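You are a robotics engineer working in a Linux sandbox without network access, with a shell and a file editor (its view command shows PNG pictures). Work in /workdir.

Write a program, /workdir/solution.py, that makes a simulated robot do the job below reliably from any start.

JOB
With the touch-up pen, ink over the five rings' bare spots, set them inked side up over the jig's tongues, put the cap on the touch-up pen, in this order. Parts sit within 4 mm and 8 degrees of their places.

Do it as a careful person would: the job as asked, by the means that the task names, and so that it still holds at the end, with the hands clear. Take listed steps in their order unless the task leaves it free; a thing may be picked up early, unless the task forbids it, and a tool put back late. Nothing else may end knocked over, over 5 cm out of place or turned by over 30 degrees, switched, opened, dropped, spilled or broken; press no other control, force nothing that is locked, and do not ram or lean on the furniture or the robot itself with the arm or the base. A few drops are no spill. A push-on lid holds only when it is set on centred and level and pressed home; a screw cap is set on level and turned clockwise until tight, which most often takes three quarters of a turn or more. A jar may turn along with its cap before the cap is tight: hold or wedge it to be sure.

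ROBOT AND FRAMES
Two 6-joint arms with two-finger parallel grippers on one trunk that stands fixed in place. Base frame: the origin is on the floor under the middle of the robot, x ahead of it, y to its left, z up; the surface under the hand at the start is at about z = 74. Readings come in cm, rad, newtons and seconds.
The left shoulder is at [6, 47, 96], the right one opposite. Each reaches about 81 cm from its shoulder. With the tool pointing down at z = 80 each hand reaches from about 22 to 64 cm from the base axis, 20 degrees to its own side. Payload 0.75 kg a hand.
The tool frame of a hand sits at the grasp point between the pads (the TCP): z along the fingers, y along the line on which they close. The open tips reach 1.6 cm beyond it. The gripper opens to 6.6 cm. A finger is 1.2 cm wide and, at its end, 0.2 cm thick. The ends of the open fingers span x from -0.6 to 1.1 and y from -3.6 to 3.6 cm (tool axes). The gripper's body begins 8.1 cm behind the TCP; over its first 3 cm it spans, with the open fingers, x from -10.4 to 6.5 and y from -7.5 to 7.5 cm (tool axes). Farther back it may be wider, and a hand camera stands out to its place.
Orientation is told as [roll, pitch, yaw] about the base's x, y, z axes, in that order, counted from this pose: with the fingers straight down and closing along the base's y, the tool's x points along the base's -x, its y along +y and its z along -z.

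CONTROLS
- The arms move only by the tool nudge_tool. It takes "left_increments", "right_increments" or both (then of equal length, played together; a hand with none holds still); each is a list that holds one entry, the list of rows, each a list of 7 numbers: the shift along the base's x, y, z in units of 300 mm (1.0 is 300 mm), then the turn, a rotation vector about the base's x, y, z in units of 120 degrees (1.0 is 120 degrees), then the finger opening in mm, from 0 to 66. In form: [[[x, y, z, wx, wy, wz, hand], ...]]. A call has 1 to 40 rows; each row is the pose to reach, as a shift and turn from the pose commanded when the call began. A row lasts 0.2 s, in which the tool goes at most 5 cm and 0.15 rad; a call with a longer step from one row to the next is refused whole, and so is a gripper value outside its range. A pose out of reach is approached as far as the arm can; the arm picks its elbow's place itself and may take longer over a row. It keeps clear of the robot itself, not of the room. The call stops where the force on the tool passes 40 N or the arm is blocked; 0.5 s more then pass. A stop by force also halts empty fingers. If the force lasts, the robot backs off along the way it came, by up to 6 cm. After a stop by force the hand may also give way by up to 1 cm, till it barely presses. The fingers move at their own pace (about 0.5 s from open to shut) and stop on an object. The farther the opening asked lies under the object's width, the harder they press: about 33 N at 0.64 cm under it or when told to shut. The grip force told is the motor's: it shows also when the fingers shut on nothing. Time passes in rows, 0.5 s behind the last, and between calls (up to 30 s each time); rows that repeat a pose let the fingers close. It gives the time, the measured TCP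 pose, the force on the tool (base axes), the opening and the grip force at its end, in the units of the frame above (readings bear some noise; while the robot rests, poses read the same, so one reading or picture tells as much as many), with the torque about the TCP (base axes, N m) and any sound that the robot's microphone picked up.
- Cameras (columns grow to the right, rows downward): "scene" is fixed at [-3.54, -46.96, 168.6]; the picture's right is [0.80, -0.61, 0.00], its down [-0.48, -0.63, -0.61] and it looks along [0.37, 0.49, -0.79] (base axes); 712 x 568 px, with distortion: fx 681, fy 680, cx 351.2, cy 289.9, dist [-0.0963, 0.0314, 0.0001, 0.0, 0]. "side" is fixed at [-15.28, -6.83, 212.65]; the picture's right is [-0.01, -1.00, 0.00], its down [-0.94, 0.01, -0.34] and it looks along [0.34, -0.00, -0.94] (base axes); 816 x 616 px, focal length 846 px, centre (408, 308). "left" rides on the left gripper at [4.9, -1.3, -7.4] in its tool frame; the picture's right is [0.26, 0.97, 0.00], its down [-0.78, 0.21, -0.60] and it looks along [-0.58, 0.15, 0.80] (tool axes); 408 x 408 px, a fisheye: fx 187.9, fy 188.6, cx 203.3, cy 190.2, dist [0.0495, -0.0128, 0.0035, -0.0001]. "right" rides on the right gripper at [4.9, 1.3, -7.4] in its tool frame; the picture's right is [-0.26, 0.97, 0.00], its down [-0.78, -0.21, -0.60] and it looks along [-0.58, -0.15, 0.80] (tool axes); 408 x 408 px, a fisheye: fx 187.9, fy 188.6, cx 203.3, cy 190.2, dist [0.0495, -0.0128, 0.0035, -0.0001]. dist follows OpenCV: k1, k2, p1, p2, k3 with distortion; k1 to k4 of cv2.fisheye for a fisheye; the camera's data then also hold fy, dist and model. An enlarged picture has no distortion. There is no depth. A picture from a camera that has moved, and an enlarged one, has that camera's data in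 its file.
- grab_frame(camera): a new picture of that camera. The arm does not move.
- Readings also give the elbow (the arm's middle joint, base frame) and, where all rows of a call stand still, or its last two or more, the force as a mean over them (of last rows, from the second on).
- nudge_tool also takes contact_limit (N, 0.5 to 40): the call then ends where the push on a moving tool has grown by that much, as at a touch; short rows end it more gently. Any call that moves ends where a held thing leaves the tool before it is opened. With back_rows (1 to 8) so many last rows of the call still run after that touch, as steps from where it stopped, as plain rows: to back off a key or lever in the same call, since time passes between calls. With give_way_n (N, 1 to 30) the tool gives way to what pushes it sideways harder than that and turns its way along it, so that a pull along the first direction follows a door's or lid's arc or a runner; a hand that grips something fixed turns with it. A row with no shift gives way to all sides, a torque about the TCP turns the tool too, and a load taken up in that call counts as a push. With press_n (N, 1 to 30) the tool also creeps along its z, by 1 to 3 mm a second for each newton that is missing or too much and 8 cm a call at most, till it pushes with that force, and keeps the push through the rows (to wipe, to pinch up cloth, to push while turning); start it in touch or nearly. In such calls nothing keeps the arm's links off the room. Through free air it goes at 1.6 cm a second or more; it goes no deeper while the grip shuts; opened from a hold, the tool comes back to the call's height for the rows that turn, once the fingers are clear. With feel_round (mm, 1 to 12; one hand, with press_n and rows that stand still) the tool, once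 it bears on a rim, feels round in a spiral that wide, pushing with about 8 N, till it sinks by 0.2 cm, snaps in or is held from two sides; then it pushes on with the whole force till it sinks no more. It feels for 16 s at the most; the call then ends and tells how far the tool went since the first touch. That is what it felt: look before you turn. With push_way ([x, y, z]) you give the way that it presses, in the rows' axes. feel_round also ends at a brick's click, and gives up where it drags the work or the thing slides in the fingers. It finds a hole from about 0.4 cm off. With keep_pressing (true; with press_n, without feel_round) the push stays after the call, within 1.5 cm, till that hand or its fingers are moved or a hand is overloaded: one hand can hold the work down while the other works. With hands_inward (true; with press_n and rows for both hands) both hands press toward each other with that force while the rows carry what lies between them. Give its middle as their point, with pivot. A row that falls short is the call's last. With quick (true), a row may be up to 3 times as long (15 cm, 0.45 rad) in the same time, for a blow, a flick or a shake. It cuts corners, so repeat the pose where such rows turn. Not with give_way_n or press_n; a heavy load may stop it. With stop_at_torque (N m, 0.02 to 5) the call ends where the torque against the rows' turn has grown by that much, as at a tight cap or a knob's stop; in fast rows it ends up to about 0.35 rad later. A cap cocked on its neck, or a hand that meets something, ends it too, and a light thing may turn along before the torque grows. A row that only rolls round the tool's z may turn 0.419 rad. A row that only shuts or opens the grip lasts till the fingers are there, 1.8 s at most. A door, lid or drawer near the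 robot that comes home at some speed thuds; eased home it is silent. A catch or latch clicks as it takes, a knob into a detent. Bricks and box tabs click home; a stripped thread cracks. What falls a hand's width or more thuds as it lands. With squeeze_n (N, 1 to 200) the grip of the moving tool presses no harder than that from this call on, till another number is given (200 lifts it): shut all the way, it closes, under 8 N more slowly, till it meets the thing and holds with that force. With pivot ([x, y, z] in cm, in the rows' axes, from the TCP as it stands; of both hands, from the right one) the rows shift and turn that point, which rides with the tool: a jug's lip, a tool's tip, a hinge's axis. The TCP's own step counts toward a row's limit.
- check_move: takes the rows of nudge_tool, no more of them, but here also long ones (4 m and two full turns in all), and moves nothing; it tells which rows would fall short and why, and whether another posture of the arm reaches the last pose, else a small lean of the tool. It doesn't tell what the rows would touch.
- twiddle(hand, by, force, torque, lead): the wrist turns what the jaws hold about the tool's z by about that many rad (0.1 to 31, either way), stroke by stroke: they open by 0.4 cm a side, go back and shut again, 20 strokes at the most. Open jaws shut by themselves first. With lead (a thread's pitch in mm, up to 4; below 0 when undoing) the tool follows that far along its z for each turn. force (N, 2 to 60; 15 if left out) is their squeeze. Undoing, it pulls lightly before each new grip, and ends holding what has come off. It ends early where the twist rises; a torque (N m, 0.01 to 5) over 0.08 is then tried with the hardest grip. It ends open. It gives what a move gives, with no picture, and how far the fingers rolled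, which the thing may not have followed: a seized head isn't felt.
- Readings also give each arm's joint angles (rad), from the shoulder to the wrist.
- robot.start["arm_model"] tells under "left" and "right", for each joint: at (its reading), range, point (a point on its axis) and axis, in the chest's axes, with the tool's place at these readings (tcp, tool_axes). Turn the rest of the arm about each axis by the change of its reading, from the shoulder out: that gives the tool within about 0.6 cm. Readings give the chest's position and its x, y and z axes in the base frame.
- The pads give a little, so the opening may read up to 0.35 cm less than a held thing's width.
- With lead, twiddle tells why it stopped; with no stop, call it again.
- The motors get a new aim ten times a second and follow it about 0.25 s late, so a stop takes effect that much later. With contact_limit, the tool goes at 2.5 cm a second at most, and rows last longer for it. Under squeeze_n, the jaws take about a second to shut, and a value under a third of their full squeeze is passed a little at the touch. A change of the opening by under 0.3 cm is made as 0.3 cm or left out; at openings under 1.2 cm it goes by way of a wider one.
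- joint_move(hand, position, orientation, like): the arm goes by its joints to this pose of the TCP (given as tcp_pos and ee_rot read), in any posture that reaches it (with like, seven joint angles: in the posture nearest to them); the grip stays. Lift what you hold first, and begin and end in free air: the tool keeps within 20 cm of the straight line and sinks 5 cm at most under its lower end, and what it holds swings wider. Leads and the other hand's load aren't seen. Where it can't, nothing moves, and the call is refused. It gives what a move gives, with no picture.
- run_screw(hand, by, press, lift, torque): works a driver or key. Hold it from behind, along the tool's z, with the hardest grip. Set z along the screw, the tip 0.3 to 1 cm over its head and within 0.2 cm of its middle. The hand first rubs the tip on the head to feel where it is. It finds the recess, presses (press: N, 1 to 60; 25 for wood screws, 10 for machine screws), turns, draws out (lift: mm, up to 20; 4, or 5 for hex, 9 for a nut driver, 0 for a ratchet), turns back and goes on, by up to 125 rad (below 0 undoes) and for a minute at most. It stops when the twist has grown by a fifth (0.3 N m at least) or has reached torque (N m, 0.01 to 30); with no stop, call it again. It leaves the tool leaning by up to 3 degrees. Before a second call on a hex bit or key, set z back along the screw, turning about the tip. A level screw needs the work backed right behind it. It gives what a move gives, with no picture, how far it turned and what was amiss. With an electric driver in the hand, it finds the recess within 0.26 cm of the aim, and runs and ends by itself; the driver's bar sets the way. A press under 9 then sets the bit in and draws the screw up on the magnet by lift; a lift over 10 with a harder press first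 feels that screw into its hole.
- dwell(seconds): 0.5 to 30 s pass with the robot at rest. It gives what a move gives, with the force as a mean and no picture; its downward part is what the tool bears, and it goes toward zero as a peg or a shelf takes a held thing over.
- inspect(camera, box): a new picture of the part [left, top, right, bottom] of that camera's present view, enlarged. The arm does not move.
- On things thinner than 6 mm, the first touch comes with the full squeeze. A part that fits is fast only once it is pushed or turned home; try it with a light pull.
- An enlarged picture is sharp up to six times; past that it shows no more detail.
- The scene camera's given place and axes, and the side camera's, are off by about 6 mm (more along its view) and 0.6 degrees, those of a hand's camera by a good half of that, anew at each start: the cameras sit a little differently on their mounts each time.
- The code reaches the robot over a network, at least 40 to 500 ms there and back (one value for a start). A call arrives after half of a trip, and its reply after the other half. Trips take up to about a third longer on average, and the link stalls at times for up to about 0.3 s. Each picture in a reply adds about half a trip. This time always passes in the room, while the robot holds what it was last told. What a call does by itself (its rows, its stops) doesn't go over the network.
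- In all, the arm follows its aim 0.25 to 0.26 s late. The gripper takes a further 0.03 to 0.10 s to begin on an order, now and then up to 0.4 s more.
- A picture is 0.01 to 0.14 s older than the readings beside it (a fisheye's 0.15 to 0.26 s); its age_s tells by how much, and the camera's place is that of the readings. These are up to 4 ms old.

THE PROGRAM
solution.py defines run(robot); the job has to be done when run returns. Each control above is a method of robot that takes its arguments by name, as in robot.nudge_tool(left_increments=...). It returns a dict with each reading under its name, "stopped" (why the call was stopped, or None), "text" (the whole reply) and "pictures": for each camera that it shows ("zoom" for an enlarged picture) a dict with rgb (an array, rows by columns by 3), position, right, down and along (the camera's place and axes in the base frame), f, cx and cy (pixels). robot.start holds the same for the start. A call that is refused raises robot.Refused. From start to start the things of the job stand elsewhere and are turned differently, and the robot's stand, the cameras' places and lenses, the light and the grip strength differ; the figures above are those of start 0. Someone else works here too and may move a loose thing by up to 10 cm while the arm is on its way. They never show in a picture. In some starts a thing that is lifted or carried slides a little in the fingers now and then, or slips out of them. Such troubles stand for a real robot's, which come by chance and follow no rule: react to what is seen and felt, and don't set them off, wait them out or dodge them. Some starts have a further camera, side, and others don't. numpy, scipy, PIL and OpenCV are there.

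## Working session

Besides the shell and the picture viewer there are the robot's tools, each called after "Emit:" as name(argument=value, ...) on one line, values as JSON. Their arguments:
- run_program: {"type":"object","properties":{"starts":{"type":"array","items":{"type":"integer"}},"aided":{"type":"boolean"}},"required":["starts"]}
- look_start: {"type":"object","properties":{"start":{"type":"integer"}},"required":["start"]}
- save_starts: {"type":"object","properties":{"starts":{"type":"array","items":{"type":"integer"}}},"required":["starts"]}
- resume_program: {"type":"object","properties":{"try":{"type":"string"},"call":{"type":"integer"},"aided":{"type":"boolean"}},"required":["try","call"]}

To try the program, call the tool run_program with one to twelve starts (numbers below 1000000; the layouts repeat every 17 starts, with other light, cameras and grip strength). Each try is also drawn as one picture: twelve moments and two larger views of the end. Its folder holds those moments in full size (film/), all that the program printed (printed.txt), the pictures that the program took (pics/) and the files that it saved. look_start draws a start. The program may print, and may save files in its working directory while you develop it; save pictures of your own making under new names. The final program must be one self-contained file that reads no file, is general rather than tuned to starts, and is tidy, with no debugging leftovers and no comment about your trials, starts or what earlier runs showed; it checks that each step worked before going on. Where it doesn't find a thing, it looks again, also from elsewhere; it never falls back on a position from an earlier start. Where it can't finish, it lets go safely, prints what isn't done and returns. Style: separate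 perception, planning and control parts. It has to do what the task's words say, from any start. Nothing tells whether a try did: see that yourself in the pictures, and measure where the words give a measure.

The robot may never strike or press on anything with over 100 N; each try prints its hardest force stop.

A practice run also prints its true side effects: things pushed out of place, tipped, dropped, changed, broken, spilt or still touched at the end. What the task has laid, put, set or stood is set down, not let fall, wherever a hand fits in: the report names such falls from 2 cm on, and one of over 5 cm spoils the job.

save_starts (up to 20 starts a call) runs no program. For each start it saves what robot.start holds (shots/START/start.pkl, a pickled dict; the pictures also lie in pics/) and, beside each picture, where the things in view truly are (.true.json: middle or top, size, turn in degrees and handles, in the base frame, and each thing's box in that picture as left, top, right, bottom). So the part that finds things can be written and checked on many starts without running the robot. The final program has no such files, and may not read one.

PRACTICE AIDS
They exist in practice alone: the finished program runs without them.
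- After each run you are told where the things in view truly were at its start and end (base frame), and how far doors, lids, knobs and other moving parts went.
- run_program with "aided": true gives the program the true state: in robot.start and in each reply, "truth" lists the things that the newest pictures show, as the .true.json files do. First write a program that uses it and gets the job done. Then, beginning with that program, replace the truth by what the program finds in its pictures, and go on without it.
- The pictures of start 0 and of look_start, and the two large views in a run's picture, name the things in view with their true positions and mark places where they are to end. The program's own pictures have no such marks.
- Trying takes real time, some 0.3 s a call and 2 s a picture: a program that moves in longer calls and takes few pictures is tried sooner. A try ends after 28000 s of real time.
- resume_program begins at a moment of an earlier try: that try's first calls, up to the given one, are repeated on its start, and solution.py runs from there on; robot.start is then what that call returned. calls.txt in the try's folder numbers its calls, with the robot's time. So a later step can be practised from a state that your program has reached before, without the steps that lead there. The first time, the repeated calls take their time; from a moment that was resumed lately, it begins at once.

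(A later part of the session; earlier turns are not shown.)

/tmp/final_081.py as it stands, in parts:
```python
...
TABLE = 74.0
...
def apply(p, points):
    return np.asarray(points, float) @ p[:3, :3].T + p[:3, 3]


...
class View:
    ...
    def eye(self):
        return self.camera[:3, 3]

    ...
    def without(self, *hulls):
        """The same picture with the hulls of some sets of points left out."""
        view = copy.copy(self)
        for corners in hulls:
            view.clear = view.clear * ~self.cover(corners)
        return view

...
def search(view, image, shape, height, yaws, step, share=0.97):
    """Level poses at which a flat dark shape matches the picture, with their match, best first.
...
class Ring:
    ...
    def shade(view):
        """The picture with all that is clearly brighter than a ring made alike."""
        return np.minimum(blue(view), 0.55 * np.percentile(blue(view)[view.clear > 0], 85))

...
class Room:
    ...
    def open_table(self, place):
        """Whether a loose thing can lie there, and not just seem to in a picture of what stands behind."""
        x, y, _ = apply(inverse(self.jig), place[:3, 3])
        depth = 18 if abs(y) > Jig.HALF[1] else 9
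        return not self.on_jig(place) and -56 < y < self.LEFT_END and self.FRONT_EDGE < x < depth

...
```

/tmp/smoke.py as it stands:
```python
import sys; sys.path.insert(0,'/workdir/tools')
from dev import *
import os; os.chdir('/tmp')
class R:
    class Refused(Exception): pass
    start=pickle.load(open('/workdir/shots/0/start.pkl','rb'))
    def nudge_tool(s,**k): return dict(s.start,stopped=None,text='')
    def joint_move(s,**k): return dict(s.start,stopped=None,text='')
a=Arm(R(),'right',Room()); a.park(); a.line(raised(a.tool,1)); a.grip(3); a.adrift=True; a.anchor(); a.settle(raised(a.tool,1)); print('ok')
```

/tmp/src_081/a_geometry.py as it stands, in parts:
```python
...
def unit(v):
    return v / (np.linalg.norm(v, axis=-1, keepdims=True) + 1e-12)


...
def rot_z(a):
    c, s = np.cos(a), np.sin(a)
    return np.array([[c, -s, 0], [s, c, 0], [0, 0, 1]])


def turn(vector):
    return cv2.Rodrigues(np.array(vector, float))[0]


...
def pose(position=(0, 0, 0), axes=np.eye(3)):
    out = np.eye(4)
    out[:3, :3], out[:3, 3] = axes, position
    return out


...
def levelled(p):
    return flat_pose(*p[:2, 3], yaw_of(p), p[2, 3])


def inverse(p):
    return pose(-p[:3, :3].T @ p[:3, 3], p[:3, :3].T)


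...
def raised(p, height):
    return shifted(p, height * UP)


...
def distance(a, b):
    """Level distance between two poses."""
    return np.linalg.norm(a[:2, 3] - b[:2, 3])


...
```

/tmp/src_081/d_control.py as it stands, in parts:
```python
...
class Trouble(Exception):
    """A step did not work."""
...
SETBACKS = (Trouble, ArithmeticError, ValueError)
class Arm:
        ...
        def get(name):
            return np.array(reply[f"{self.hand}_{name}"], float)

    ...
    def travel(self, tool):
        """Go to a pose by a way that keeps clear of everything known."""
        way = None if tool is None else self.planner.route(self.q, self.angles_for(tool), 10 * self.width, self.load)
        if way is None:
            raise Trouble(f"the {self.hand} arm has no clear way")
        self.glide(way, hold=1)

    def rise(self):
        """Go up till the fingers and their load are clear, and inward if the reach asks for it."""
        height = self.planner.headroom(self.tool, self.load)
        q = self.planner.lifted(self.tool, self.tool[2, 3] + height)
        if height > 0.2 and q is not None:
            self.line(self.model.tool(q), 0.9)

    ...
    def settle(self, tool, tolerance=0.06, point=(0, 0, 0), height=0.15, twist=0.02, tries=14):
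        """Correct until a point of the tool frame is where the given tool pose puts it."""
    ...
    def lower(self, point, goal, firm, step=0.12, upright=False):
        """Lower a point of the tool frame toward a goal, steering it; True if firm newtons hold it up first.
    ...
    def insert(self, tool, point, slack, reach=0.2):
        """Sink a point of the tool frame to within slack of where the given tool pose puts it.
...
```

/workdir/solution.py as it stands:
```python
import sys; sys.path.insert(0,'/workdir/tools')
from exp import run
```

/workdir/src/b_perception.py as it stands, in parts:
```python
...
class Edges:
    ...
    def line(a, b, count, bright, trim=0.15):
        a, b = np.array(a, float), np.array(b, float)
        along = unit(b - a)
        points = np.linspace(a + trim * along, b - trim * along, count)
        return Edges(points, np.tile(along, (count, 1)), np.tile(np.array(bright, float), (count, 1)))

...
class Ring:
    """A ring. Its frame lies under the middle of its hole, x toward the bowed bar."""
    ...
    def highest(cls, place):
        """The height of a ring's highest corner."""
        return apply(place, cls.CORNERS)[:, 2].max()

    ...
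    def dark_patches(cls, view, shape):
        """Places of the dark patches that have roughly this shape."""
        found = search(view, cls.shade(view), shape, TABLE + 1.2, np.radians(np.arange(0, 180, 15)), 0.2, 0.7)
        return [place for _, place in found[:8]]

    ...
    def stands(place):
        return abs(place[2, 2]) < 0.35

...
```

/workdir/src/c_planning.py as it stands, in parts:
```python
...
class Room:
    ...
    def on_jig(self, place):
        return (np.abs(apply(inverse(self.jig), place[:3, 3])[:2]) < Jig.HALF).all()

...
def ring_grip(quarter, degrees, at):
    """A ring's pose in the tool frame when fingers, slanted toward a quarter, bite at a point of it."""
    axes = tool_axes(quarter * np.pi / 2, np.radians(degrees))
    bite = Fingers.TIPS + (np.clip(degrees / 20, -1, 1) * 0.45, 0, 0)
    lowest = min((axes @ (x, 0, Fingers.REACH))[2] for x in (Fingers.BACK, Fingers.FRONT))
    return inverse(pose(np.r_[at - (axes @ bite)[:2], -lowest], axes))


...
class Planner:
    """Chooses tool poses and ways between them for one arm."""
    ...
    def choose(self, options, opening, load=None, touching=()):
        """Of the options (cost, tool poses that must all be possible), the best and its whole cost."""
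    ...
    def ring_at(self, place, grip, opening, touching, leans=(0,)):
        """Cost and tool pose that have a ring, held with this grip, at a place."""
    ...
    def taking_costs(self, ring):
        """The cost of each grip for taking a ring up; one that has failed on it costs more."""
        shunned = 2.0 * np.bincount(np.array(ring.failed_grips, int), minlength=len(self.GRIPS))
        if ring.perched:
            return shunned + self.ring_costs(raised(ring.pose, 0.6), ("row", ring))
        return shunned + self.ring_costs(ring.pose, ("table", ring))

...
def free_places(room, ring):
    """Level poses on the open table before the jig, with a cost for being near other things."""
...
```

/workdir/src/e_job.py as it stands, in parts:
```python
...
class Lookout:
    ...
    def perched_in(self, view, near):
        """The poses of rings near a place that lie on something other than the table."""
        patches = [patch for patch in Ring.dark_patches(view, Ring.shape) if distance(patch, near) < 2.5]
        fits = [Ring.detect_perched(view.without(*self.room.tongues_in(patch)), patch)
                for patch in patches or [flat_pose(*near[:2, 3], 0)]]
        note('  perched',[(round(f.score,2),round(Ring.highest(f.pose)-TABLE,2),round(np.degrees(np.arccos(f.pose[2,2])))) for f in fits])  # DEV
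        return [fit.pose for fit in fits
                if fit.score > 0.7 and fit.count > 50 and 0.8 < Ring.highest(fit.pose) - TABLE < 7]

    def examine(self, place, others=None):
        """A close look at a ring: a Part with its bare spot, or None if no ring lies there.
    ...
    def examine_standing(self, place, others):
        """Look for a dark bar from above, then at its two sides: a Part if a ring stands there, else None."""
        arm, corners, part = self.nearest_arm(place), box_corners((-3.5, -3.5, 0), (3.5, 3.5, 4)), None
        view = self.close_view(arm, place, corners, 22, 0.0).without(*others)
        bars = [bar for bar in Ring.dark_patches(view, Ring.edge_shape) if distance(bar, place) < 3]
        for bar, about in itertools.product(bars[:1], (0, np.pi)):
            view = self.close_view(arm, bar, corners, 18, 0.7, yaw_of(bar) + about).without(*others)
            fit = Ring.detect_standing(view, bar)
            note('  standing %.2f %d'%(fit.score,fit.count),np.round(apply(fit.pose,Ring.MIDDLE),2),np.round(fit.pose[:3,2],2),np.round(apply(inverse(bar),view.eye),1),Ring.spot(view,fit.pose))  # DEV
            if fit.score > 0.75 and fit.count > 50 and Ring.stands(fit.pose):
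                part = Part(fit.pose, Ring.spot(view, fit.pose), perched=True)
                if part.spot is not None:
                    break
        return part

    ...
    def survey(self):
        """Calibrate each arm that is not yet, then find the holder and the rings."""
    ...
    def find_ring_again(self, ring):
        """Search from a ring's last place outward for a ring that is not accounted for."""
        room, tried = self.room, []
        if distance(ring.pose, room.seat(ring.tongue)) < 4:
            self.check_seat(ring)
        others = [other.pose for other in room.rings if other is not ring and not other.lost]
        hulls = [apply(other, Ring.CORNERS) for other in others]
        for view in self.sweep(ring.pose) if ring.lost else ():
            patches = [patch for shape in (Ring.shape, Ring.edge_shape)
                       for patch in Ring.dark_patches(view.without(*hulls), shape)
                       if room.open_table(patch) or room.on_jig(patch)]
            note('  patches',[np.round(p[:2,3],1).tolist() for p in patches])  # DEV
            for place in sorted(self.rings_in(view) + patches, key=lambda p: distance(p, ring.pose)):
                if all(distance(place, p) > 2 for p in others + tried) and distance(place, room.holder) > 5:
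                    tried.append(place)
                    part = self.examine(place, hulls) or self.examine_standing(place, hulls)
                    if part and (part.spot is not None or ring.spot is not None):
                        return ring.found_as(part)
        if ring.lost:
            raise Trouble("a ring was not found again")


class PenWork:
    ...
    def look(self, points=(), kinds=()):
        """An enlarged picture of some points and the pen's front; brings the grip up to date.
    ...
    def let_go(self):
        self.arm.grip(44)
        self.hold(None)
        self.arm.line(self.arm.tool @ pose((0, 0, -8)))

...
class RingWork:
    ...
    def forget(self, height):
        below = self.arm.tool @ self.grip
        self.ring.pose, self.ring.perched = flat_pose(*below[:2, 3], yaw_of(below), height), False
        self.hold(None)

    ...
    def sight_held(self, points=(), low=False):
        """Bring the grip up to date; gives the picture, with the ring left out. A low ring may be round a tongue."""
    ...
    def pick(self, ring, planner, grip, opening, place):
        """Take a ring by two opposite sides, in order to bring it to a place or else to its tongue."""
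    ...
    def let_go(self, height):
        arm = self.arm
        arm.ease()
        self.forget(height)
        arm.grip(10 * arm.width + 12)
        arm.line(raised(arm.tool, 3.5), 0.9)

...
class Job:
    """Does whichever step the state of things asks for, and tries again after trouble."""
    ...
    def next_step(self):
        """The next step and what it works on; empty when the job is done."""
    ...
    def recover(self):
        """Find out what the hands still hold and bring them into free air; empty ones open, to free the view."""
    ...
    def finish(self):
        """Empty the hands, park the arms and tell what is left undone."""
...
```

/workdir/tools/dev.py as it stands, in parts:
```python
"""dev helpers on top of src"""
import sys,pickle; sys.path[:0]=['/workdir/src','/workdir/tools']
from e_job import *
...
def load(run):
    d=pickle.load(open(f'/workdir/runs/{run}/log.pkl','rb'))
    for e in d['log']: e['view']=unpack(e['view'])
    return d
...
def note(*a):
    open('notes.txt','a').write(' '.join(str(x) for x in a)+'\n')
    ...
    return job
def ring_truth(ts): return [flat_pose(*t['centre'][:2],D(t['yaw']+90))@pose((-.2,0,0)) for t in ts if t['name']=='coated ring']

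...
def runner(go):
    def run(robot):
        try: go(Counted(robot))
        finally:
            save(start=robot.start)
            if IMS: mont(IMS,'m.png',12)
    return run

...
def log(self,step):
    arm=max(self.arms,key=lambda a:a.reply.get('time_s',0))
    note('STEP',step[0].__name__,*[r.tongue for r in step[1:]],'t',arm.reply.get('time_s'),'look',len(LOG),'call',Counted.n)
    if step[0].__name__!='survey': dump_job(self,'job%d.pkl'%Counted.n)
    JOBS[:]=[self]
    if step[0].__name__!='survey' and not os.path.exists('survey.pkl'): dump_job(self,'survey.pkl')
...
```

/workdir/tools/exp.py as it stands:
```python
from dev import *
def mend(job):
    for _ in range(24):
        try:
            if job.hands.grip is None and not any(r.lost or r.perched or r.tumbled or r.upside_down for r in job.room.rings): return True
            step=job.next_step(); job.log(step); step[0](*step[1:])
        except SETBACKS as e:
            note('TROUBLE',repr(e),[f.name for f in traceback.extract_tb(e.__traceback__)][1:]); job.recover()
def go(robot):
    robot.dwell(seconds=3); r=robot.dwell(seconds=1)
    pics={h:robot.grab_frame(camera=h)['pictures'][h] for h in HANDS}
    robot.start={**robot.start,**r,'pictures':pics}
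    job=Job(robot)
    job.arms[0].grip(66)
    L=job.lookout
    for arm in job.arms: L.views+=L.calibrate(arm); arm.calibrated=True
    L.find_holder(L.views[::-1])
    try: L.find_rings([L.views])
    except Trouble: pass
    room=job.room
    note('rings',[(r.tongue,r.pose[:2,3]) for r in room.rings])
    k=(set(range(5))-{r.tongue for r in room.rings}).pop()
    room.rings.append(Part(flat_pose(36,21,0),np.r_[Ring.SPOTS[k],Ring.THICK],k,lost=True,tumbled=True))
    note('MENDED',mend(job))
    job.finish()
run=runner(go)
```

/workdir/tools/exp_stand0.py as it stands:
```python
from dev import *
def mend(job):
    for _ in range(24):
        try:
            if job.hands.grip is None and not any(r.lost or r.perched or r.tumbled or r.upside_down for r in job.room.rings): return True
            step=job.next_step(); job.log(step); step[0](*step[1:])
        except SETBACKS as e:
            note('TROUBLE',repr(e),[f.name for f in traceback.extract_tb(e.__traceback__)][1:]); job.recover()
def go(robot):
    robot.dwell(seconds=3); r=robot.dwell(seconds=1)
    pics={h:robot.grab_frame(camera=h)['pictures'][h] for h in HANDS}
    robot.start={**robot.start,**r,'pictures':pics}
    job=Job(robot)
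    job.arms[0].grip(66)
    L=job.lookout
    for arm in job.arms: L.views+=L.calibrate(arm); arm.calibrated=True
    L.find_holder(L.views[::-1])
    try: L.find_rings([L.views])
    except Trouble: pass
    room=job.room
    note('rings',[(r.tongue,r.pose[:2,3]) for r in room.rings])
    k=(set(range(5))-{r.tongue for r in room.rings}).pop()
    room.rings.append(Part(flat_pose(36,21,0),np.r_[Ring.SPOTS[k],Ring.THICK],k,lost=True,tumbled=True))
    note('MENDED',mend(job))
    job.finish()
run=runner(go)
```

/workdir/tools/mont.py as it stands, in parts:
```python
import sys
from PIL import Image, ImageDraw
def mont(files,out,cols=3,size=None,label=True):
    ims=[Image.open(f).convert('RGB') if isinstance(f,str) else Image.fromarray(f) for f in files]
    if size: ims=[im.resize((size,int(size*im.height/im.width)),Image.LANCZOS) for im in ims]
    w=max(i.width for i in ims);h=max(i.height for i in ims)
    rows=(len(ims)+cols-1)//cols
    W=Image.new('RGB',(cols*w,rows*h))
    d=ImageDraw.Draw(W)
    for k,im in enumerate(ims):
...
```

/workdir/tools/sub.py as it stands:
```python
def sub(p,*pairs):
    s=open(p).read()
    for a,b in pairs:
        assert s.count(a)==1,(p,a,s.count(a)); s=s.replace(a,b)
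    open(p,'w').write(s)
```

View /tmp/m.png

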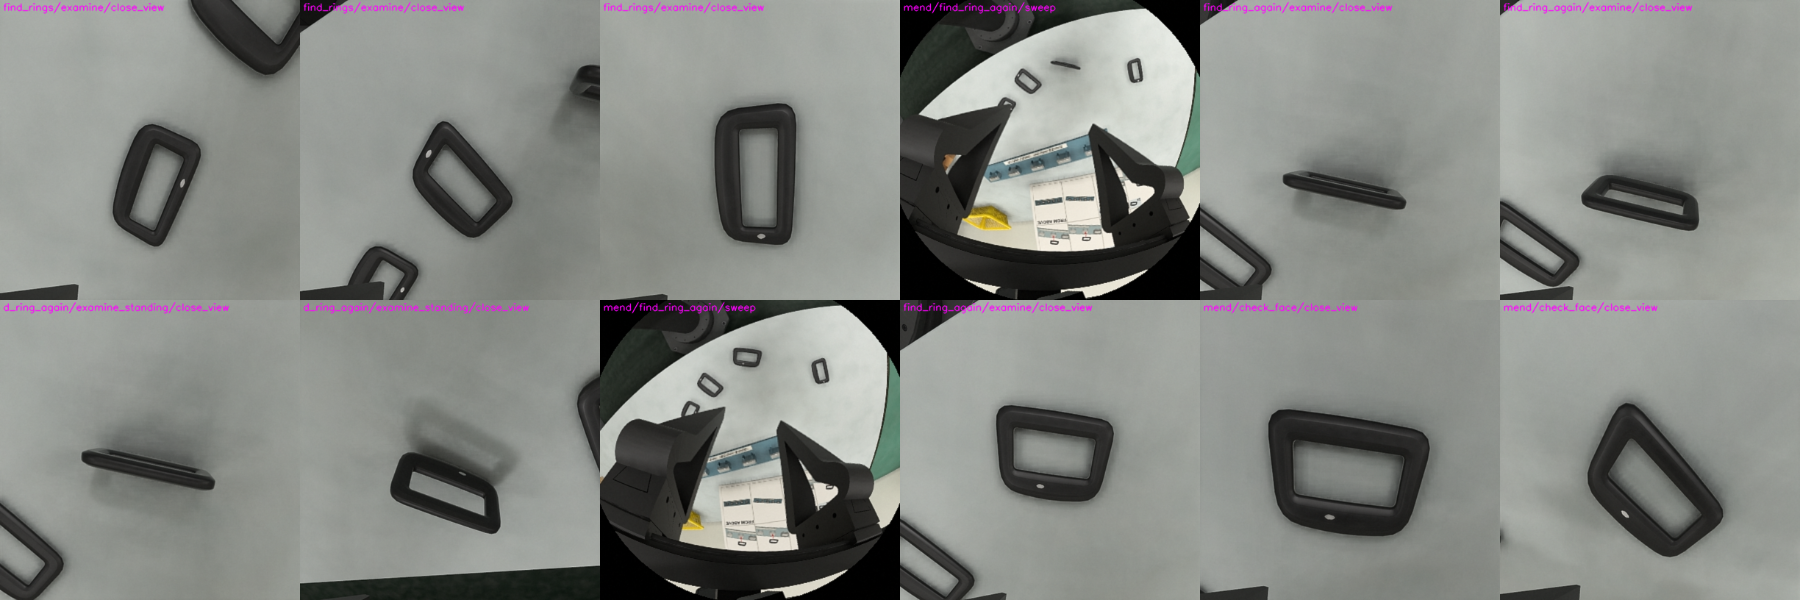

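```bash
cd /workdir && python - <<'EOF'
import sys; sys.path.insert(0,'/workdir/tools')
from sub import sub
sub('/workdir/src/e_job.py',
('''                    part = self.examine(place, hulls) or self.examine_standing(place, hulls)
''','''                    part = self.examine(place, hulls)
                    if part is None or part.perched and not room.on_jig(part.pose):
                        part = self.examine_standing(place, hulls) or part
'''),
("if fit.score > 0.75 and fit.count > 50 and Ring.stands(fit.pose):","if fit.score > 0.85 and Ring.stands(fit.pose):"))
EOF
cat > tools/exp_stand.py <<'EOF'
from dev import *
def true_near(arm,p):
    arm.look(); ts=[t for t in arm.last_truth if t['name']=='coated ring']
    t=min(ts,key=lambda t:np.linalg.norm(t['centre'][:2]-p[:2]))
    return t.get('tilt'),np.round(t['centre'],1)
def mend(job):
    for _ in range(24):
        try:
            if job.hands.grip is None and not any(r.lost or r.perched or r.tumbled or r.upside_down for r in job.room.rings): return True
            step=job.next_step(); job.log(step); step[0](*step[1:])
        except SETBACKS as e:
            note('TROUBLE',repr(e),[f.name for f in traceback.extract_tb(e.__traceback__)][1:]); job.recover()
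def stand(place,grip):
    away=unit(grip[2,:3]*(1,1,0)); reach=(Ring.CORNERS@away).max()
    return place@pose(-reach*away)@pose(axes=turn(np.pi/2*np.cross(UP,away)))@pose(-reach*away)@pose(-Ring.THICK/2*UP)
def go(robot):
    job=Job(robot); job.lookout.survey()
    room,hands=job.room,job.hands
    rng=np.random.default_rng(int(abs(room.jig[0,3])*1000))
    grips=[(ring_grip(0,50,(-.3,0)),66.),(ring_grip(2,50,(.3,0)),66.),*Planner.TURNING_GRIPS]
    for k,ring in enumerate(room.rings+room.rings[:2]):
        try:
            if k>=5:
                other=room.rings[k-2]; plans=[]
                for p in job.planners:
                    for n,c in enumerate(p.taking_costs(ring)):
                        for a in range(8):
                            P=levelled(other.pose)@pose(axes=rot_z(a*np.pi/4+rng.uniform(0,.5)))@pose((2.9,0,1.4),rot_z(rng.uniform(-.5,.5)))
                            if c<5: plans.append((c+p.ring_at(P,*p.GRIPS[n][1:],('table',ring,other))[0],p,n,P))
                c,p,n,P=min(plans,key=lambda e:e[0])
                hands.pick(ring,p,*p.GRIPS[n][1:],P); arm=hands.arm
                arm.travel(raised(P,2)@inverse(hands.grip)); arm.line(P@inverse(hands.grip))
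                hands.forget(TABLE); arm.grip(66,6); arm.rise(); ring.lost=True
                note('LAID',true_near(arm,P[:3,3])); note('MENDED',mend(job)); continue
            plans=[]
            for p in job.planners:
                for g,(grip,opening) in enumerate(grips):
                    c=p.ring_at(ring.pose,grip,opening,('table',ring))[0]
                    if c<12:
                        opts_=[(cc+4*rng.random(),[stand(pl,grip)@inverse(grip),raised(stand(pl,grip)@inverse(grip),3.5)]) for cc,pl in free_places(room,ring)[::3]]
                        c2,tools=p.choose(opts_,opening,None,('table',ring))
                        if tools: plans.append((c+c2+6*((g>1)==(k%2==0)),p,grip,opening,tools[0]@grip,g))
            if not plans: note('NO PLAN'); continue
            c,p,grip,opening,P,g=min(plans,key=lambda e:e[0])
            hands.pick(ring,p,grip,opening,P); arm=hands.arm
            arm.travel(raised(P@inverse(hands.grip),2.5)); hands.sight_held()
            arm.line(raised(P@inverse(hands.grip),.7)); arm.settle(raised(P@inverse(hands.grip),.5),.2,hands.grip[:3,3])
            arm.lower(hands.grip[:3,3],P[:3,3]-.8*UP,2.,.15,True)
            ring.lost=ring.tumbled=True; hands.let_go(TABLE)
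            note('STOOD',g,true_near(arm,P[:3,3]))
        except SETBACKS as e:
            note('TROUBLE',repr(e)); job.recover()
        note('MENDED',mend(job))
    job.finish()
run=runner(go)
EOF
cp tools/exp_stand.py tools/exp.py
```

```text
(no output)
```

Emit:
run_program(starts=[101,105,110,113], aided=true)

```text
start 101: the program did not end by itself; ended at 14874 s after 6144 calls; force stops 0; side effects: tu ring4 on the floor; picture: runs/085_start101/film.png
truly, at the start (base frame, cm): touch-up pen middle [48.2, -31.7, 81.7], turned -67.0 degrees; drying jig middle [53.3, -1.0, 75.5], turned -90.0 degrees; coated ring middle [45.9, 29.0, 74.2], turned -78.0 degrees; coated ring middle [33.0, -15.5, 74.2], turned 16.0 degrees; coated ring middle [38.0, -3.4, 74.2], turned 112.0 degrees; coated ring middle [40.7, 13.3, 74.2], turned 111.0 degrees; coated ring middle [37.2, -36.7, 74.2], turned -99.0 degrees; pen cap middle [45.9, -26.0, 76.5], turned -67.0 degrees; pen holder middle [47.0, -28.7, 77.3], turned -67.0 degrees
truly, at the end (base frame, cm): touch-up pen middle [48.2, -31.7, 81.7], turned -67.0 degrees; drying jig middle [53.3, -1.0, 75.5], turned -90.0 degrees; coated ring middle [45.9, 29.0, 74.2], turned -78.0 degrees; coated ring middle [33.0, -15.5, 74.2], turned 16.0 degrees; coated ring middle [27.6, -28.7, 76.6], turned -135.0 degrees; coated ring middle [40.7, 13.3, 74.2], turned 111.0 degrees; coated ring middle [11.5, -83.4, 0.2], turned -66.0 degrees; drying leaflet middle [76.5, -6.9, 87.3], turned -83.0 degrees; ring bundle middle [49.6, -69.0, 76.1], turned -75.0 degrees; pen cap middle [45.9, -26.0, 76.5], turned -67.0 degrees; pen holder middle [47.0, -28.7, 77.3], turned -67.0 degrees
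truly, parts that move: tray left inner wall turns from 90 (shut) to 0 (open) degrees: 0 at the start, 0 to 0 on the way, 0 at the end; tray left wall top turns from 90 (shut) to 0 (open) degrees: 0 at the start, 0 to 0 on the way, 0 at the end

start 105: the program ran to its end; ended at 789 s after 509 calls; force stops 0; side effects: none; picture: runs/085_start105/film.png
truly, at the start (base frame, cm): touch-up pen middle [47.0, -24.5, 81.7], turned -71.0 degrees; drying jig middle [58.4, 9.0, 75.5], turned -90.0 degrees; coated ring middle [37.8, 25.2, 74.2], turned -122.0 degrees; coated ring middle [42.5, 38.6, 74.2], turned -178.0 degrees; coated ring middle [40.8, 8.9, 74.2], turned 122.0 degrees; coated ring middle [46.3, 19.4, 74.2], turned -150.0 degrees; coated ring middle [37.3, -11.0, 74.2], turned 162.0 degrees; pen cap middle [45.1, -18.6, 76.5], turned -71.0 degrees; pen holder middle [46.1, -21.3, 77.3], turned -71.0 degrees
truly, at the end (base frame, cm): touch-up pen middle [47.0, -24.5, 81.7], turned -71.0 degrees; drying jig middle [58.4, 9.0, 75.5], turned -90.0 degrees; coated ring middle [41.0, 34.1, 74.2], turned 51.0 degrees; coated ring middle [33.9, 26.9, 74.2], turned 130.0 degrees; coated ring middle [44.1, 9.8, 74.2], turned 125.0 degrees; coated ring middle [46.5, 26.3, 74.2], turned 96.0 degrees; coated ring middle [34.2, -0.1, 74.2], turned -90.0 degrees; ring bundle middle [54.6, -59.0, 76.1], turned -75.0 degrees; raw slider middle [43.9, 79.5, 76.5], turned -90.0 degrees; tray left front ear middle [43.5, -77.2, 74.1], turned to 0.0 degrees (shut 90.0, open 0.0); tray left inner wall middle [52.6, -71.7, 74.1], turned to 0.0 degrees (shut 90.0, open 0.0); raw rectangle ring middle [48.2, 79.5, 76.5], turned -90.0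 degrees; pen holder middle [46.1, -21.3, 77.3], turned -71.0 degrees
truly, parts that move: tray left front ear turns from 90 (shut) to 0 (open) degrees: 0 at the start, 0 to 0 on the way, 0 at the end; tray left inner wall turns from 90 (shut) to 0 (open) degrees: 0 at the start, 0 to 0 on the way, 0 at the end; tray left wall top turns from 90 (shut) to 0 (open) degrees: 0 at the start, 0 to 0 on the way, 0 at the end
Not done: 5 rings not inked, 5 rings not on the jig, the pen not capped.

start 110: the program ran to its end; ended at 689 s after 374 calls; force stops 0; side effects: none; picture: runs/085_start110/film.png
truly, at the start (base frame, cm): touch-up pen middle [25.8, -18.6, 81.7], turned -90.0 degrees; drying jig middle [43.4, 14.0, 75.5], turned -90.0 degrees; coated ring middle [30.7, 39.4, 74.2], turned -125.0 degrees; coated ring middle [28.7, 32.6, 74.2], turned -2.0 degrees; coated ring middle [27.8, 14.7, 74.2], turned -93.0 degrees; coated ring middle [43.7, -16.9, 74.2], turned -144.0 degrees; coated ring middle [25.8, 1.1, 74.2], turned -172.0 degrees; pen holder middle [26.0, -15.3, 77.3], turned -90.0 degrees; pen cap middle [26.0, -12.4, 76.5], turned -90.0 degrees; drying leaflet middle [64.7, 11.7, 87.3], turned -75.0 degrees; lot basket middle [69.6, -28.0, 77.5], turned -86.0 degrees; ring bundle middle [39.6, -54.0, 76.1], turned -75.0 degrees
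truly, at the end (base frame, cm): touch-up pen middle [25.8, -18.6, 81.7], turned -90.0 degrees; drying jig middle [43.4, 14.0, 75.5], turned -90.0 degrees; coated ring middle [25.2, 33.2, 74.2], turned -50.0 degrees; coated ring middle [34.7, 23.1, 74.2], turned 85.0 degrees; coated ring middle [24.7, 14.6, 74.2], turned -129.0 degrees; coated ring middle [42.2, -13.7, 74.2], turned -171.0 degrees; coated ring middle [18.1, -0.9, 74.2], turned -173.0 degrees; ring bundle middle [39.6, -54.0, 76.1], turned -75.0 degrees; tray left inner wall middle [37.6, -66.7, 74.1], turned to 0.0 degrees (shut 90.0, open 0.0); tray left wall top middle [37.6, -69.5, 74.1], turned to 0.0 degrees (shut 90.0, open 0.0); tray left front ear middle [28.5, -72.2, 74.1], turned to 0.0 degrees (shut 90.0, open 0.0); tray left outer wall middle [37.6, -72.3, 74.1], turned to 0.0 degrees (shut 90.0, open 0.0); tray left back ear middle [46.6, -72.2, 74.1], turned to 0.0 degrees (shut 90.0, open 0.0); pen holder middle [26.0, -15.3, 77.3], turned -90.0 degrees
truly, parts that move: tray left inner wall turns from 90 (shut) to 0 (open) degrees: 0 at the start, 0 to 0 on the way, 0 at the end; tray left wall top turns from 90 (shut) to 0 (open) degrees: 0 at the start, 0 to 0 on the way, 0 at the end; tray left front ear turns from 90 (shut) to 0 (open) degrees: 0 at the start, 0 to 0 on the way, 0 at the end; tray left outer wall turns from 90 (shut) to 0 (open) degrees: 0 at the start, 0 to 0 on the way, 0 at the end; tray left back ear turns from 90 (shut) to 0 (open) degrees: 0 at the start, 0 to 0 on the way, 0 at the end; tray front wall turns from 90 (shut) to 0 (open) degrees: 0 at the start, 0 to 0 on the way, 0 at the end
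Not done: 5 rings not inked, 5 rings not on the jig, the pen not capped.

start 113: the program ran to its end; ended at 655 s after 386 calls; force stops 0; side effects: none; picture: runs/085_start113/film.png
truly, at the start (base frame, cm): touch-up pen middle [37.8, -6.3, 81.7], turned -60.0 degrees; drying jig middle [43.4, 24.0, 75.5], turned -90.0 degrees; coated ring middle [29.3, 30.8, 74.2], turned 21.0 degrees; coated ring middle [32.2, 44.4, 74.2], turned 129.0 degrees; coated ring middle [23.0, 13.7, 74.2], turned 171.0 degrees; coated ring middle [31.0, 15.4, 74.2], turned -158.0 degrees; coated ring middle [48.4, -16.0, 74.2], turned -161.0 degrees; pen holder middle [36.2, -3.4, 77.3], turned -60.0 degrees; pen cap middle [34.8, -0.9, 76.5], turned -60.0 degrees; drying leaflet middle [67.5, 22.9, 87.3], turned -84.0 degrees; lot basket middle [69.6, -18.0, 77.5], turned -86.0 degrees
truly, at the end (base frame, cm): touch-up pen middle [37.8, -6.3, 81.7], turned -60.0 degrees; drying jig middle [43.4, 24.0, 75.5], turned -90.0 degrees; coated ring middle [28.6, 27.5, 74.2], turned -177.0 degrees; coated ring middle [23.0, 23.4, 74.2], turned -138.0 degrees; coated ring middle [28.8, 5.9, 74.2], turned -90.0 degrees; coated ring middle [31.0, 15.4, 74.2], turned -158.0 degrees; coated ring middle [48.0, -13.1, 74.2], turned -157.0 degrees; ring bundle middle [39.6, -44.0, 76.1], turned -75.0 degrees; tray left inner wall middle [37.6, -56.7, 74.1], turned to 0.0 degrees (shut 90.0, open 0.0); tray left front ear middle [28.5, -62.2, 74.1], turned to 0.0 degrees (shut 90.0, open 0.0); tray left wall top middle [37.6, -59.5, 74.1], turned to 0.0 degrees (shut 90.0, open 0.0); tray left outer wall middle [37.6, -62.3, 74.1], turned to 0.0 degrees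 (shut 90.0, open 0.0); tray left back ear middle [46.6, -62.2, 74.1], turned to 0.0 degrees (shut 90.0, open 0.0); tray front wall middle [28.4, -75.0, 74.1], turned to 0.0 degrees (shut 90.0, open 0.0); tray middle [37.6, -75.0, 74.1], turned -90.0 degrees; tray back wall middle [46.8, -75.0, 74.1], turned to -0.0 degrees (shut 90.0, open 0.0)
truly, parts that move: tray left inner wall turns from 90 (shut) to 0 (open) degrees: 0 at the start, 0 to 0 on the way, 0 at the end; tray left front ear turns from 90 (shut) to 0 (open) degrees: 0 at the start, 0 to 0 on the way, 0 at the end; tray left wall top turns from 90 (shut) to 0 (open) degrees: 0 at the start, 0 to 0 on the way, 0 at the end; tray left outer wall turns from 90 (shut) to 0 (open) degrees: 0 at the start, 0 to 0 on the way, 0 at the end; tray left back ear turns from 90 (shut) to 0 (open) degrees: 0 at the start, 0 to 0 on the way, 0 at the end; tray front wall turns from 90 (shut) to 0 (open) degrees: 0 at the start, 0 to 0 on the way, 0 at the end; tray back wall turns from 90 (shut) to 0 (open) degrees: -0 at the start, -0 to -0 on the way, -0 at the end
Not done: 5 rings not inked, 5 rings not on the jig, the pen not capped.
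```

```bash
cd /workdir; for s in 105 110 113; do echo == $s; grep -E "STOOD|LAID|MENDED|TROUBLE|standing|NO PLAN|perched|take_down|turn_over" runs/085_start$s/notes.txt | sed 's/np.float64//g; s/array//g' | cut -c1-130; done; echo == 101; grep -vE "^      low|patches" runs/085_start101/notes.txt | head -30 | sed 's/np.float64//g; s/array//g' | cut -c1-150
```

```text
== 105
STOOD 0 (90, ([45.6, -3.1, 75.8]))
  perched [(0.63, (2.89), 41)]
  perched [(0.64, (2.95), 41)]
  standing 1.00 124 [46.12 -2.67 75.73] [-1.   -0.01 -0.02] [-10.5  -0.   16.6] [-1.19  0.7   0.51]
STEP take_down 4 t 203.6 look 40 call 115
  perched [(1.0, (0.59), 1)]
MENDED True
TROUBLE Trouble('the fingers did not get hold')
MENDED True
STOOD 2 (90, ([46.5, 23.6, 76.6]))
  perched [(0.37, (4.42), 67)]
  perched [(0.51, (3.88), 62)]
  standing 1.00 124 [46.75 24.08 76.58] [ 0.02 -1.   -0.01] [-10.6   1.   16.7] [ 0.11 -2.24  0.51]
STEP take_down 3 t 342.6 look 56 call 206
  perched [(1.0, (0.59), 1)]
MENDED True
STOOD 2 (90, ([39. , 32.1, 76.6]))
  perched [(0.5, (4.09), 81)]
  perched [(0.46, (4.62), 81)]
  standing 1.00 120 [39.23 32.45 76.67] [-0.69 -0.73 -0.  ] [-10.7  -0.7  16.9] [ 1.36 -0.48  0.51]
STEP take_down 0 t 442.4 look 70 call 278
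  perched [(1.0, (0.46), 1)]
MENDED True
STOOD 0 (90, ([32.8, 31.2, 75.8]))
  perched [(0.65, (6.13), 81)]
  perched [(0.73, (3.0), 45)]
  standing 0.97 120 [33.   31.45 75.88] [ 0.71 -0.7  -0.02] [-10.5   0.6  16.7] [-0.06  2.25  0.51]
STEP take_down 1 t 548.4 look 84 call 351
  perched [(1.0, (0.57), 0)]
  perched [(1.0, (0.69), 1)]
STEP turn_over 1 t 619.5 look 93 call 394
TROUBLE Trouble('the left arm fell short of a pose') ['deliver', 'topple', 'travel', 'glide', 'follow', 'send']
  perched [(1.0, (0.55), 0)]
MENDED True
LAID (8, ([44.2, 32.8, 74.5]))
  perched [(0.98, (1.09), 9)]
  standing 0.64 58 [44.03 33.18 74.91] [ 0.87 -0.49  0.07] [-10.5   1.1  16.7] None
  standing 0.53 66 [45.83 32.28 73.37] [-0.91  0.4  -0.15] [ 6.4  0.6 18.8] None
STEP take_down 4 t 737.1 look 109 call 473
MENDED True
TROUBLE Trouble('a ring is not where it was')
  perched [(1.0, (0.52), 1)]
MENDED True
== 110
TROUBLE Trouble('the fingers did not get hold')
MENDED True
NO PLAN
TROUBLE Trouble('the fingers did not get hold')
MENDED True
STOOD 0 (90, ([36.4, 27.3, 75.8]))
  perched [(0.53, (1.46), 74)]
  perched [(0.7, (5.44), 85)]
  standing 1.00 124 [36.02 25.96 75.69] [-0.73 -0.68 -0.02] [-10.6  -0.6  16.5] [-0.06  2.25  0.51]
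STEP take_down 1 t 289.1 look 42 call 148
  perched [(1.0, (0.43), 1)]
  perched [(1.0, (0.48), 0)]
STEP turn_over 1 t 366.7 look 51 call 195
STEP turn_over 1 t 403.2 look 56 call 225
  perched [(1.0, (0.41), 0)]
MENDED True
STOOD 3 (90, ([27.1, 31.3, 76.6]))
  perched [(0.58, (5.43), 78)]
  perched [(0.64, (5.34), 78)]
  standing 1.00 124 [26.71 30.33 76.49] [ 0.68 -0.73 -0.  ] [-10.2   2.7  16.5] [ 1.37 -0.55  0.51]
STEP take_down 0 t 545.7 look 73 call 312
  perched [(1.0, (0.49), 0)]
MENDED True
TROUBLE Trouble('a ring is not where it was')
  perched [(1.0, (0.63), 1)]
MENDED True
TROUBLE Trouble('a ring is not where it was')
  perched [(0.61, (2.13), 44)]
  perched [(1.0, (0.45), 0)]
  standing 0.50 62 [19.2  -2.4  76.44] [-0.92  0.03 -0.4 ] [-6.4  0.1 18.8] [-1.12  2.15  0.5 ]
  standing 0.52 64 [17.38 -1.73 74.47] [ 0.97 -0.04  0.24] [10.5  0.  16.7] None
  perched [(1.0, (0.43), 0)]
MENDED True
== 113
TROUBLE Trouble('the fingers did not get hold')
MENDED True
STOOD 3 (90, ([22.8,  9.2, 76.6]))
  perched [(0.42, (3.68), 73)]
  perched [(0.54, (4.42), 63)]
  standing 0.48 60 [22.94  9.03 76.58] [-1.    0.01 -0.06] [-10.6  -0.1  16.6] [ 1.41 -0.26  0.5 ]
  standing 1.00 124 [22.62  9.02 76.57] [ 1.   -0.03 -0.01] [10.5  0.  16.6] [-1.19 -0.96  0.51]
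STEP take_down 2 t 249.5 look 41 call 134
  perched [(1.0, (0.59), 1)]
MENDED True
NO PLAN
STOOD 0 (90, ([28.6, 25.8, 75.8]))
  perched [(0.48, (6.57), 77)]
  perched [(0.71, (2.79), 51)]
  standing 1.00 124 [28.67 25.58 75.82] [-0.01 -1.   -0.02] [-10.5   1.1  16.7] [ 1.43 -0.51  0.51]
STEP take_down 0 t 351.9 look 55 call 203
  perched [(1.0, (0.48), 1)]
MENDED True
STOOD 0 (90, ([24.3, 22.2, 75.8]))
  perched [(0.8, (7.73), 82)]
  perched [(0.72, (2.62), 49)]
  standing 1.00 124 [24.25 22.06 75.85] [ 0.71 -0.71 -0.02] [-10.4  -1.5  16.6] [-0.06  2.25  0.51]
STEP take_down 1 t 464.6 look 69 call 279
  perched [(1.0, (0.51), 1)]
MENDED True
TROUBLE Trouble('a ring is not where it was')
  perched [(1.0, (0.5), 1)]
MENDED True
LAID (11, ([23. , 26.7, 74.6]))
  perched [(0.99, (1.17), 11)]
  standing 0.19 24 [22.6  27.22 77.48] [ 0.03 -0.84  0.54] [-10.5  -1.1  16.5] [ 1.32 -1.63  0.5 ]
  standing 0.53 58 [23.08 26.41 74.65] [0.02 1.   0.04] [ 6.3 -0.6 18.9] None
STEP take_down 2 t 606.6 look 85 call 354
MENDED True
== 101
  anchored [ 0.  0.  0.  0. -0.  0.]
  anchored [0. 0. 0. 0. 0. 0.]
  lying 0.82 102 [-1.3 -1.3 -0.1  0.  -0.   0. ]
  lying 0.88 109 [ 0.3  1.3 -0.3 -0.2  0.  -0. ]
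  pinch [1.  0.1 1.6] [ 0.  -1.1  4.4]
  eased [-1.  -0.1  1.7] [ 1.1 -0.6 -0.2]
  held 0.84 73 [ 0.2  0.4 -1.1 -0.5  0.5  0.4] 3.28
TROUBLE Trouble('the right arm was stopped: stopped in row 15 (right hand): the held thing left the tool; the commanded pose is now the measured one')
  anchored [ 0.  0.  0.  0.  0. -0.]
STEP find_ring_again 4 t 177.9 look 32 call 86
  perched [(0.47, (3.35), 30)]
  perched [(0.57, (3.35), 31)]
  standing 0.42 52 [ 55.3  -15.99  75.42] [-0.98  0.14  0.13] [-10.5   0.2  16.6] [-0.98  2.08  0.51]
  standing 0.56 70 [ 54.75 -16.26  75.15] [ 0.99 -0.01 -0.1 ] [ 1.8 -0.4 19.8] None
  perched [(0.44, (3.07), 55)]
  perched [(0.44, (2.35), 33)]
  standing 0.24 30 [ 54.15 -11.24  76.77] [-0.17 -0.98 -0.13] [-10.5   0.4  16.6] None
  standing 0.09 11 [ 54.   -10.28  75.56] [ 0.23  0.97 -0.09] [ 1.7  0.4 19.8] None
  perched [(0.35, (1.41), 23)]
  perched [(0.36, (1.55), 42)]
  standing 0.46 57 [54.22 -1.38 74.52] [-0.09 -1.    0.03] [-10.5   1.   16.4] [1.47 0.84 0.5 ]
  standing 0.15 18 [54.59 -2.39 76.17] [-0.01  0.99  0.14] [ 5.8 12.9 13.6] [ 1.42 -1.49  0.5 ]
  perched [(0.42, (3.06), 56)]
  perched [(0.46, (3.49), 53)]
  standing 0.19 24 [54.45  4.1  76.54] [-0.26 -0.96 -0.09] [-14.    1.4  13.5] None
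  standing 0.15 18 [54.91  5.09 74.23] [-0.    1.   -0.04] [ 0.  14.1 13.4] [-1.21 -0.35  0.5 ]
  perched [(0.12, (4.19), 62)]
  perched [(0.16, (4.93), 68)]
  perched [(0.0, (5.95), 73)]
  perched [(0.0, (5.95), 73)]
```

```bash
cd /workdir && cp /tmp/final_081.py solution.py; grep -c "not found again" runs/*/printed.txt | grep -v ":0" | tr '\n' ' '; echo; grep -E "^STEP|^TROUBLE" runs/085_start101/notes.txt | cut -c1-90 | head -8; grep -c "  perched" runs/085_start101/notes.txt; timeout 500 python - <<'EOF'
import sys,glob,time; sys.path[:0]=['/workdir/tools','/workdir/src']
from dev import *
for run in ('085_start105','085_start110','085_start113'):
    d=load(run); room=pickle.load(open(f'runs/{run}/survey.pkl','rb')).room
    T=[];F=[]
    for e in d['log']:
        v=e['view']; whole=v.fisheye is not None
        if not(e['tag'].endswith('sweep') or (e['tag'].endswith('examine_standing/close_view') and v.eye[2]>94)): continue
        rings=[t for t in (e['truth'] or []) if t['name']=='coated ring']
        flat=[apply(p,Ring.CORNERS) for p,t in zip(ring_truth(rings),rings) if t['centre'][2]<75.3]
        st=[np.array(t['centre'][:2]) for t in rings if t['centre'][2]>75.3]
        w=v.without(*flat)
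        found=search(w,Ring.shade(w),Ring.edge_shape,TABLE+1.2,np.radians(np.arange(0,180,15)),.2,.7)
        tr=[round(float(m),2) for m,p in found if any(np.linalg.norm(p[:2,3]-s)<3 for s in st)]
        if st: T.append(('w' if whole else 'z',tr[:1]))
        F+=[(round(float(m),2),'jig' if room.on_jig(p) else 'end' if apply(inverse(room.jig),p[:3,3])[1]>48 else 'o') for m,p in found[:8] if (room.on_jig(p) or room.open_table(p)) and not any(np.linalg.norm(p[:2,3]-s)<3 for s in st)]
    print(run,'true',T)
    for k in ('jig','end','o'):
        m=sorted([m for m,kk in F if kk==k])[::-1]; print('  false',k,len(m),m[:10])
EOF
```

```text
runs/041_start3/printed.txt:8 runs/041_start4/printed.txt:8 runs/041_start9/printed.txt:4 runs/044_start3/printed.txt:7 runs/082_start6021/printed.txt:10 
TROUBLE Trouble('the right arm was stopped: stopped in row 15 (right hand): the held thing
STEP find_ring_again 4 t 177.9 look 32 call 86
STEP take_down 4 t 522.9 look 95 call 234
TROUBLE Trouble('a ring is not where it was') ['take_down', 'fetch', 'pick', 'sight_lying'
STEP find_ring_again 4 t 528.2 look 96 call 237
TROUBLE Trouble('a ring was not found again') ['find_ring_again']
STEP find_ring_again 4 t 1351.5 look 234 call 576
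STEP take_down 4 t 1846.2 look 315 call 777
981
085_start105 true [('w', [0.82]), ('z', [0.68]), ('w', [0.73]), ('z', [0.73]), ('w', [0.65]), ('z', [0.7]), ('w', [0.76]), ('z', [0.72])]
  false jig 27 [0.67, 0.65, 0.64, 0.62, 0.62, 0.61, 0.6, 0.6, 0.6, 0.59]
  false end 29 [0.74, 0.74, 0.73, 0.73, 0.73, 0.73, 0.72, 0.72, 0.72, 0.71]
  false o 2 [0.52, 0.47]
085_start110 true [('w', [0.61]), ('z', [0.62]), ('w', [0.73]), ('z', [0.72])]
  false jig 16 [0.71, 0.69, 0.69, 0.68, 0.64, 0.63, 0.6, 0.59, 0.58, 0.57]
  false end 2 [0.56, 0.55]
  false o 16 [0.87, 0.79, 0.72, 0.69, 0.69, 0.68, 0.66, 0.66, 0.66, 0.65]
085_start113 true [('w', [0.72]), ('z', [0.74]), ('w', [0.68]), ('z', [0.62]), ('w', [0.77]), ('z', [0.71])]
  false jig 27 [0.63, 0.63, 0.63, 0.63, 0.62, 0.62, 0.62, 0.62, 0.61, 0.6]
  false end 0 []
  false o 15 [0.68, 0.67, 0.62, 0.62, 0.57, 0.57, 0.56, 0.55, 0.55, 0.55]
```

```bash
cd /workdir && grep -vE "^      low|patches" runs/085_start101/notes.txt | grep -B4 -A3 "STEP take_down" | sed 's/np.float64//g; s/array//g' | cut -c1-140 | head -42; ls runs/085_start101 | tr '\n' ' '; python - <<'EOF'
import sys,glob; sys.path[:0]=['/workdir/tools','/workdir/src']
from dev import *
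import re
for f in sorted(glob.glob('runs/085_start101/job*.pkl'),key=lambda f:int(re.findall(r'job(\d+)',f)[0])):
    j=pickle.load(open(f,'rb'))
    print(f[-11:],[(r.tongue,np.round(apply(inverse(j.room.jig),r.pose[:3,3]),1).tolist(),round(r.pose[2,2],2),r.pokes) for r in j.room.rings if r.perched and not r.lost])
EOF
```

```text
  perched [(0.16, (4.17), 58)]
  perched [(0.23, (5.04), 66)]
  perched [(0.55, (3.56), 80)]
  perched [(0.71, (4.81), 65)]
STEP take_down 4 t 522.9 look 95 call 234
  plan 4 right 22 [45.35 -9.98]
  lying 0.11 14 [ 0.  -2.6  0.4  0.1 -0.1  0.1]
TROUBLE Trouble('a ring is not where it was') ['take_down', 'fetch', 'pick', 'sight_lying']
--
  perched [(0.31, (5.14), 66)]
  perched [(0.0, (5.95), 73)]
  perched [(0.0, (5.95), 73)]
  perched [(0.77, (4.78), 81)]
STEP take_down 4 t 1846.2 look 315 call 777
STEP find_ring_again 4 t 1873.6 look 315 call 801
  perched [(0.48, (4.48), 35)]
  perched [(0.45, (1.56), 11)]
--
  perched [(0.29, (3.83), 56)]
  perched [(0.0, (5.95), 73)]
  perched [(0.0, (5.95), 73)]
  perched [(0.77, (5.25), 81)]
STEP take_down 4 t 3239.3 look 545 call 1367
STEP find_ring_again 4 t 3263.6 look 545 call 1386
  perched [(0.43, (2.75), 35)]
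  perched [(0.39, (2.28), 31)]
--
  perched [(0.26, (1.46), 5)]
  perched [(0.0, (5.95), 73)]
  perched [(0.0, (5.95), 73)]
  perched [(0.72, (5.08), 81)]
STEP take_down 4 t 4814.0 look 789 call 2010
STEP find_ring_again 4 t 4838.1 look 789 call 2031
  perched [(0.51, (3.33), 63)]
  perched [(0.49, (1.34), 14)]
--
  perched [(0.34, (6.08), 79)]
  standing 0.13 16 [ 51.85 -30.34  76.01] [-0.9  -0.42  0.07] [-12.3   6.4  21.2] [ 0.51 -2.18  0.5 ]
  standing 0.23 29 [ 51.93 -29.83  76.04] [ 0.95  0.24 -0.21] [ 6.2 -0.5 18.8] None
  perched [(0.73, (4.49), 80)]
STEP take_down 4 t 12328.6 look 1996 call 5046
STEP find_ring_again 4 t 12351.6 look 1996 call 5065
calls.txt film film.png job1139.pkl job1367.pkl job1386.pkl job1784.pkl job2010.pkl job2031.pkl job234.pkl job2365.pkl job237.pkl job2706.pkl job3002.pkl job3348.pkl job3715.pkl job3821.pkl job4125.pkl job4487.pkl job4820.pkl job5046.pkl job5065.pkl job5253.pkl job5305.pkl job5439.pkl job5730.pkl job576.pkl job6040.pkl job777.pkl job801.pkl job86.pkl notes.txt pics printed.txt solution.py survey.pkl 1/job86.pkl []
/job234.pkl [(np.int64(4), [-2.0, -21.6, 2.0], np.float64(0.43), 0)]
/job237.pkl []
/job576.pkl []
/job777.pkl [(np.int64(4), [0.5, -21.1, 1.8], np.float64(0.16), 0)]
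/job801.pkl []
job1139.pkl []
job1367.pkl [(np.int64(4), [-0.9, -21.2, 2.3], np.float64(0.15), 1)]
job1386.pkl []
job1784.pkl []
job2010.pkl [(np.int64(4), [0.1, -21.0, 1.9], np.float64(0.16), 2)]
job2031.pkl []
job2365.pkl []
job2706.pkl []
job3002.pkl []
job3348.pkl []
job3715.pkl []
job3821.pkl []
job4125.pkl []
job4487.pkl []
job4820.pkl []
job5046.pkl [(np.int64(4), [-0.4, -21.0, 1.4], np.float64(0.17), 3)]
job5065.pkl []
job5253.pkl [(np.int64(4), [-1.1, -21.1, 1.6], np.float64(0.17), 4)]
job5305.pkl []
job5439.pkl [(np.int64(4), [-26.1, -27.5, 2.7], np.float64(-0.01), 5)]
job5730.pkl [(np.int64(4), [-26.1, -27.5, 2.7], np.float64(-0.01), 5)]
job6040.pkl [(np.int64(4), [-26.1, -27.5, 2.7], np.float64(-0.01), 5)]
```

```bash
cd /workdir && python - <<'EOF'
import sys; sys.path.insert(0,'/workdir/tools')
from sub import sub
sub('/workdir/src/e_job.py',
('''        return [fit.pose for fit in fits
                if fit.score > 0.7 and fit.count > 50 and 0.8 < Ring.highest(fit.pose) - TABLE < 7]
''','''        return [fit.pose for fit in fits if fit.score > (0.85 if Ring.stands(fit.pose) else 0.7)
                and fit.count > 50 and 0.8 < Ring.highest(fit.pose) - TABLE < 7]
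'''),
('''        """Search from a ring's last place outward for a ring that is not accounted for."""
        room, tried = self.room, []
''','''        """Search from a ring's last place outward for a ring that is not accounted for.

        A whole search in vain counts as several setbacks.
        """
        def may_stand(place):
            return room.open_table(place) and distance(place, ring.pose) < 20

        room, tried = self.room, []
'''),
('''            patches = [patch for shape in (Ring.shape, Ring.edge_shape)
                       for patch in Ring.dark_patches(view.without(*hulls), shape)
                       if room.open_table(patch) or room.on_jig(patch)]
''','''            rest = view.without(*hulls)
            patches = [p for p in Ring.dark_patches(rest, Ring.shape) if room.open_table(p) or room.on_jig(p)]
            patches += filter(may_stand, Ring.dark_patches(rest, Ring.edge_shape))
'''),
('''                    if part is None or part.perched and not room.on_jig(part.pose):
''','''                    if may_stand(place) and (part is None or part.perched):
'''),
('''        if ring.lost:
            raise Trouble("a ring was not found again")
''','''        if ring.lost:
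            ring.troubles += 2
            raise Trouble("a ring was not found again")
'''))
EOF
python tools/build.py dev; cp tools/exp_stand0.py tools/exp.py; python /tmp/smoke.py 2>&1 | tail -3
```

```text
ok
```

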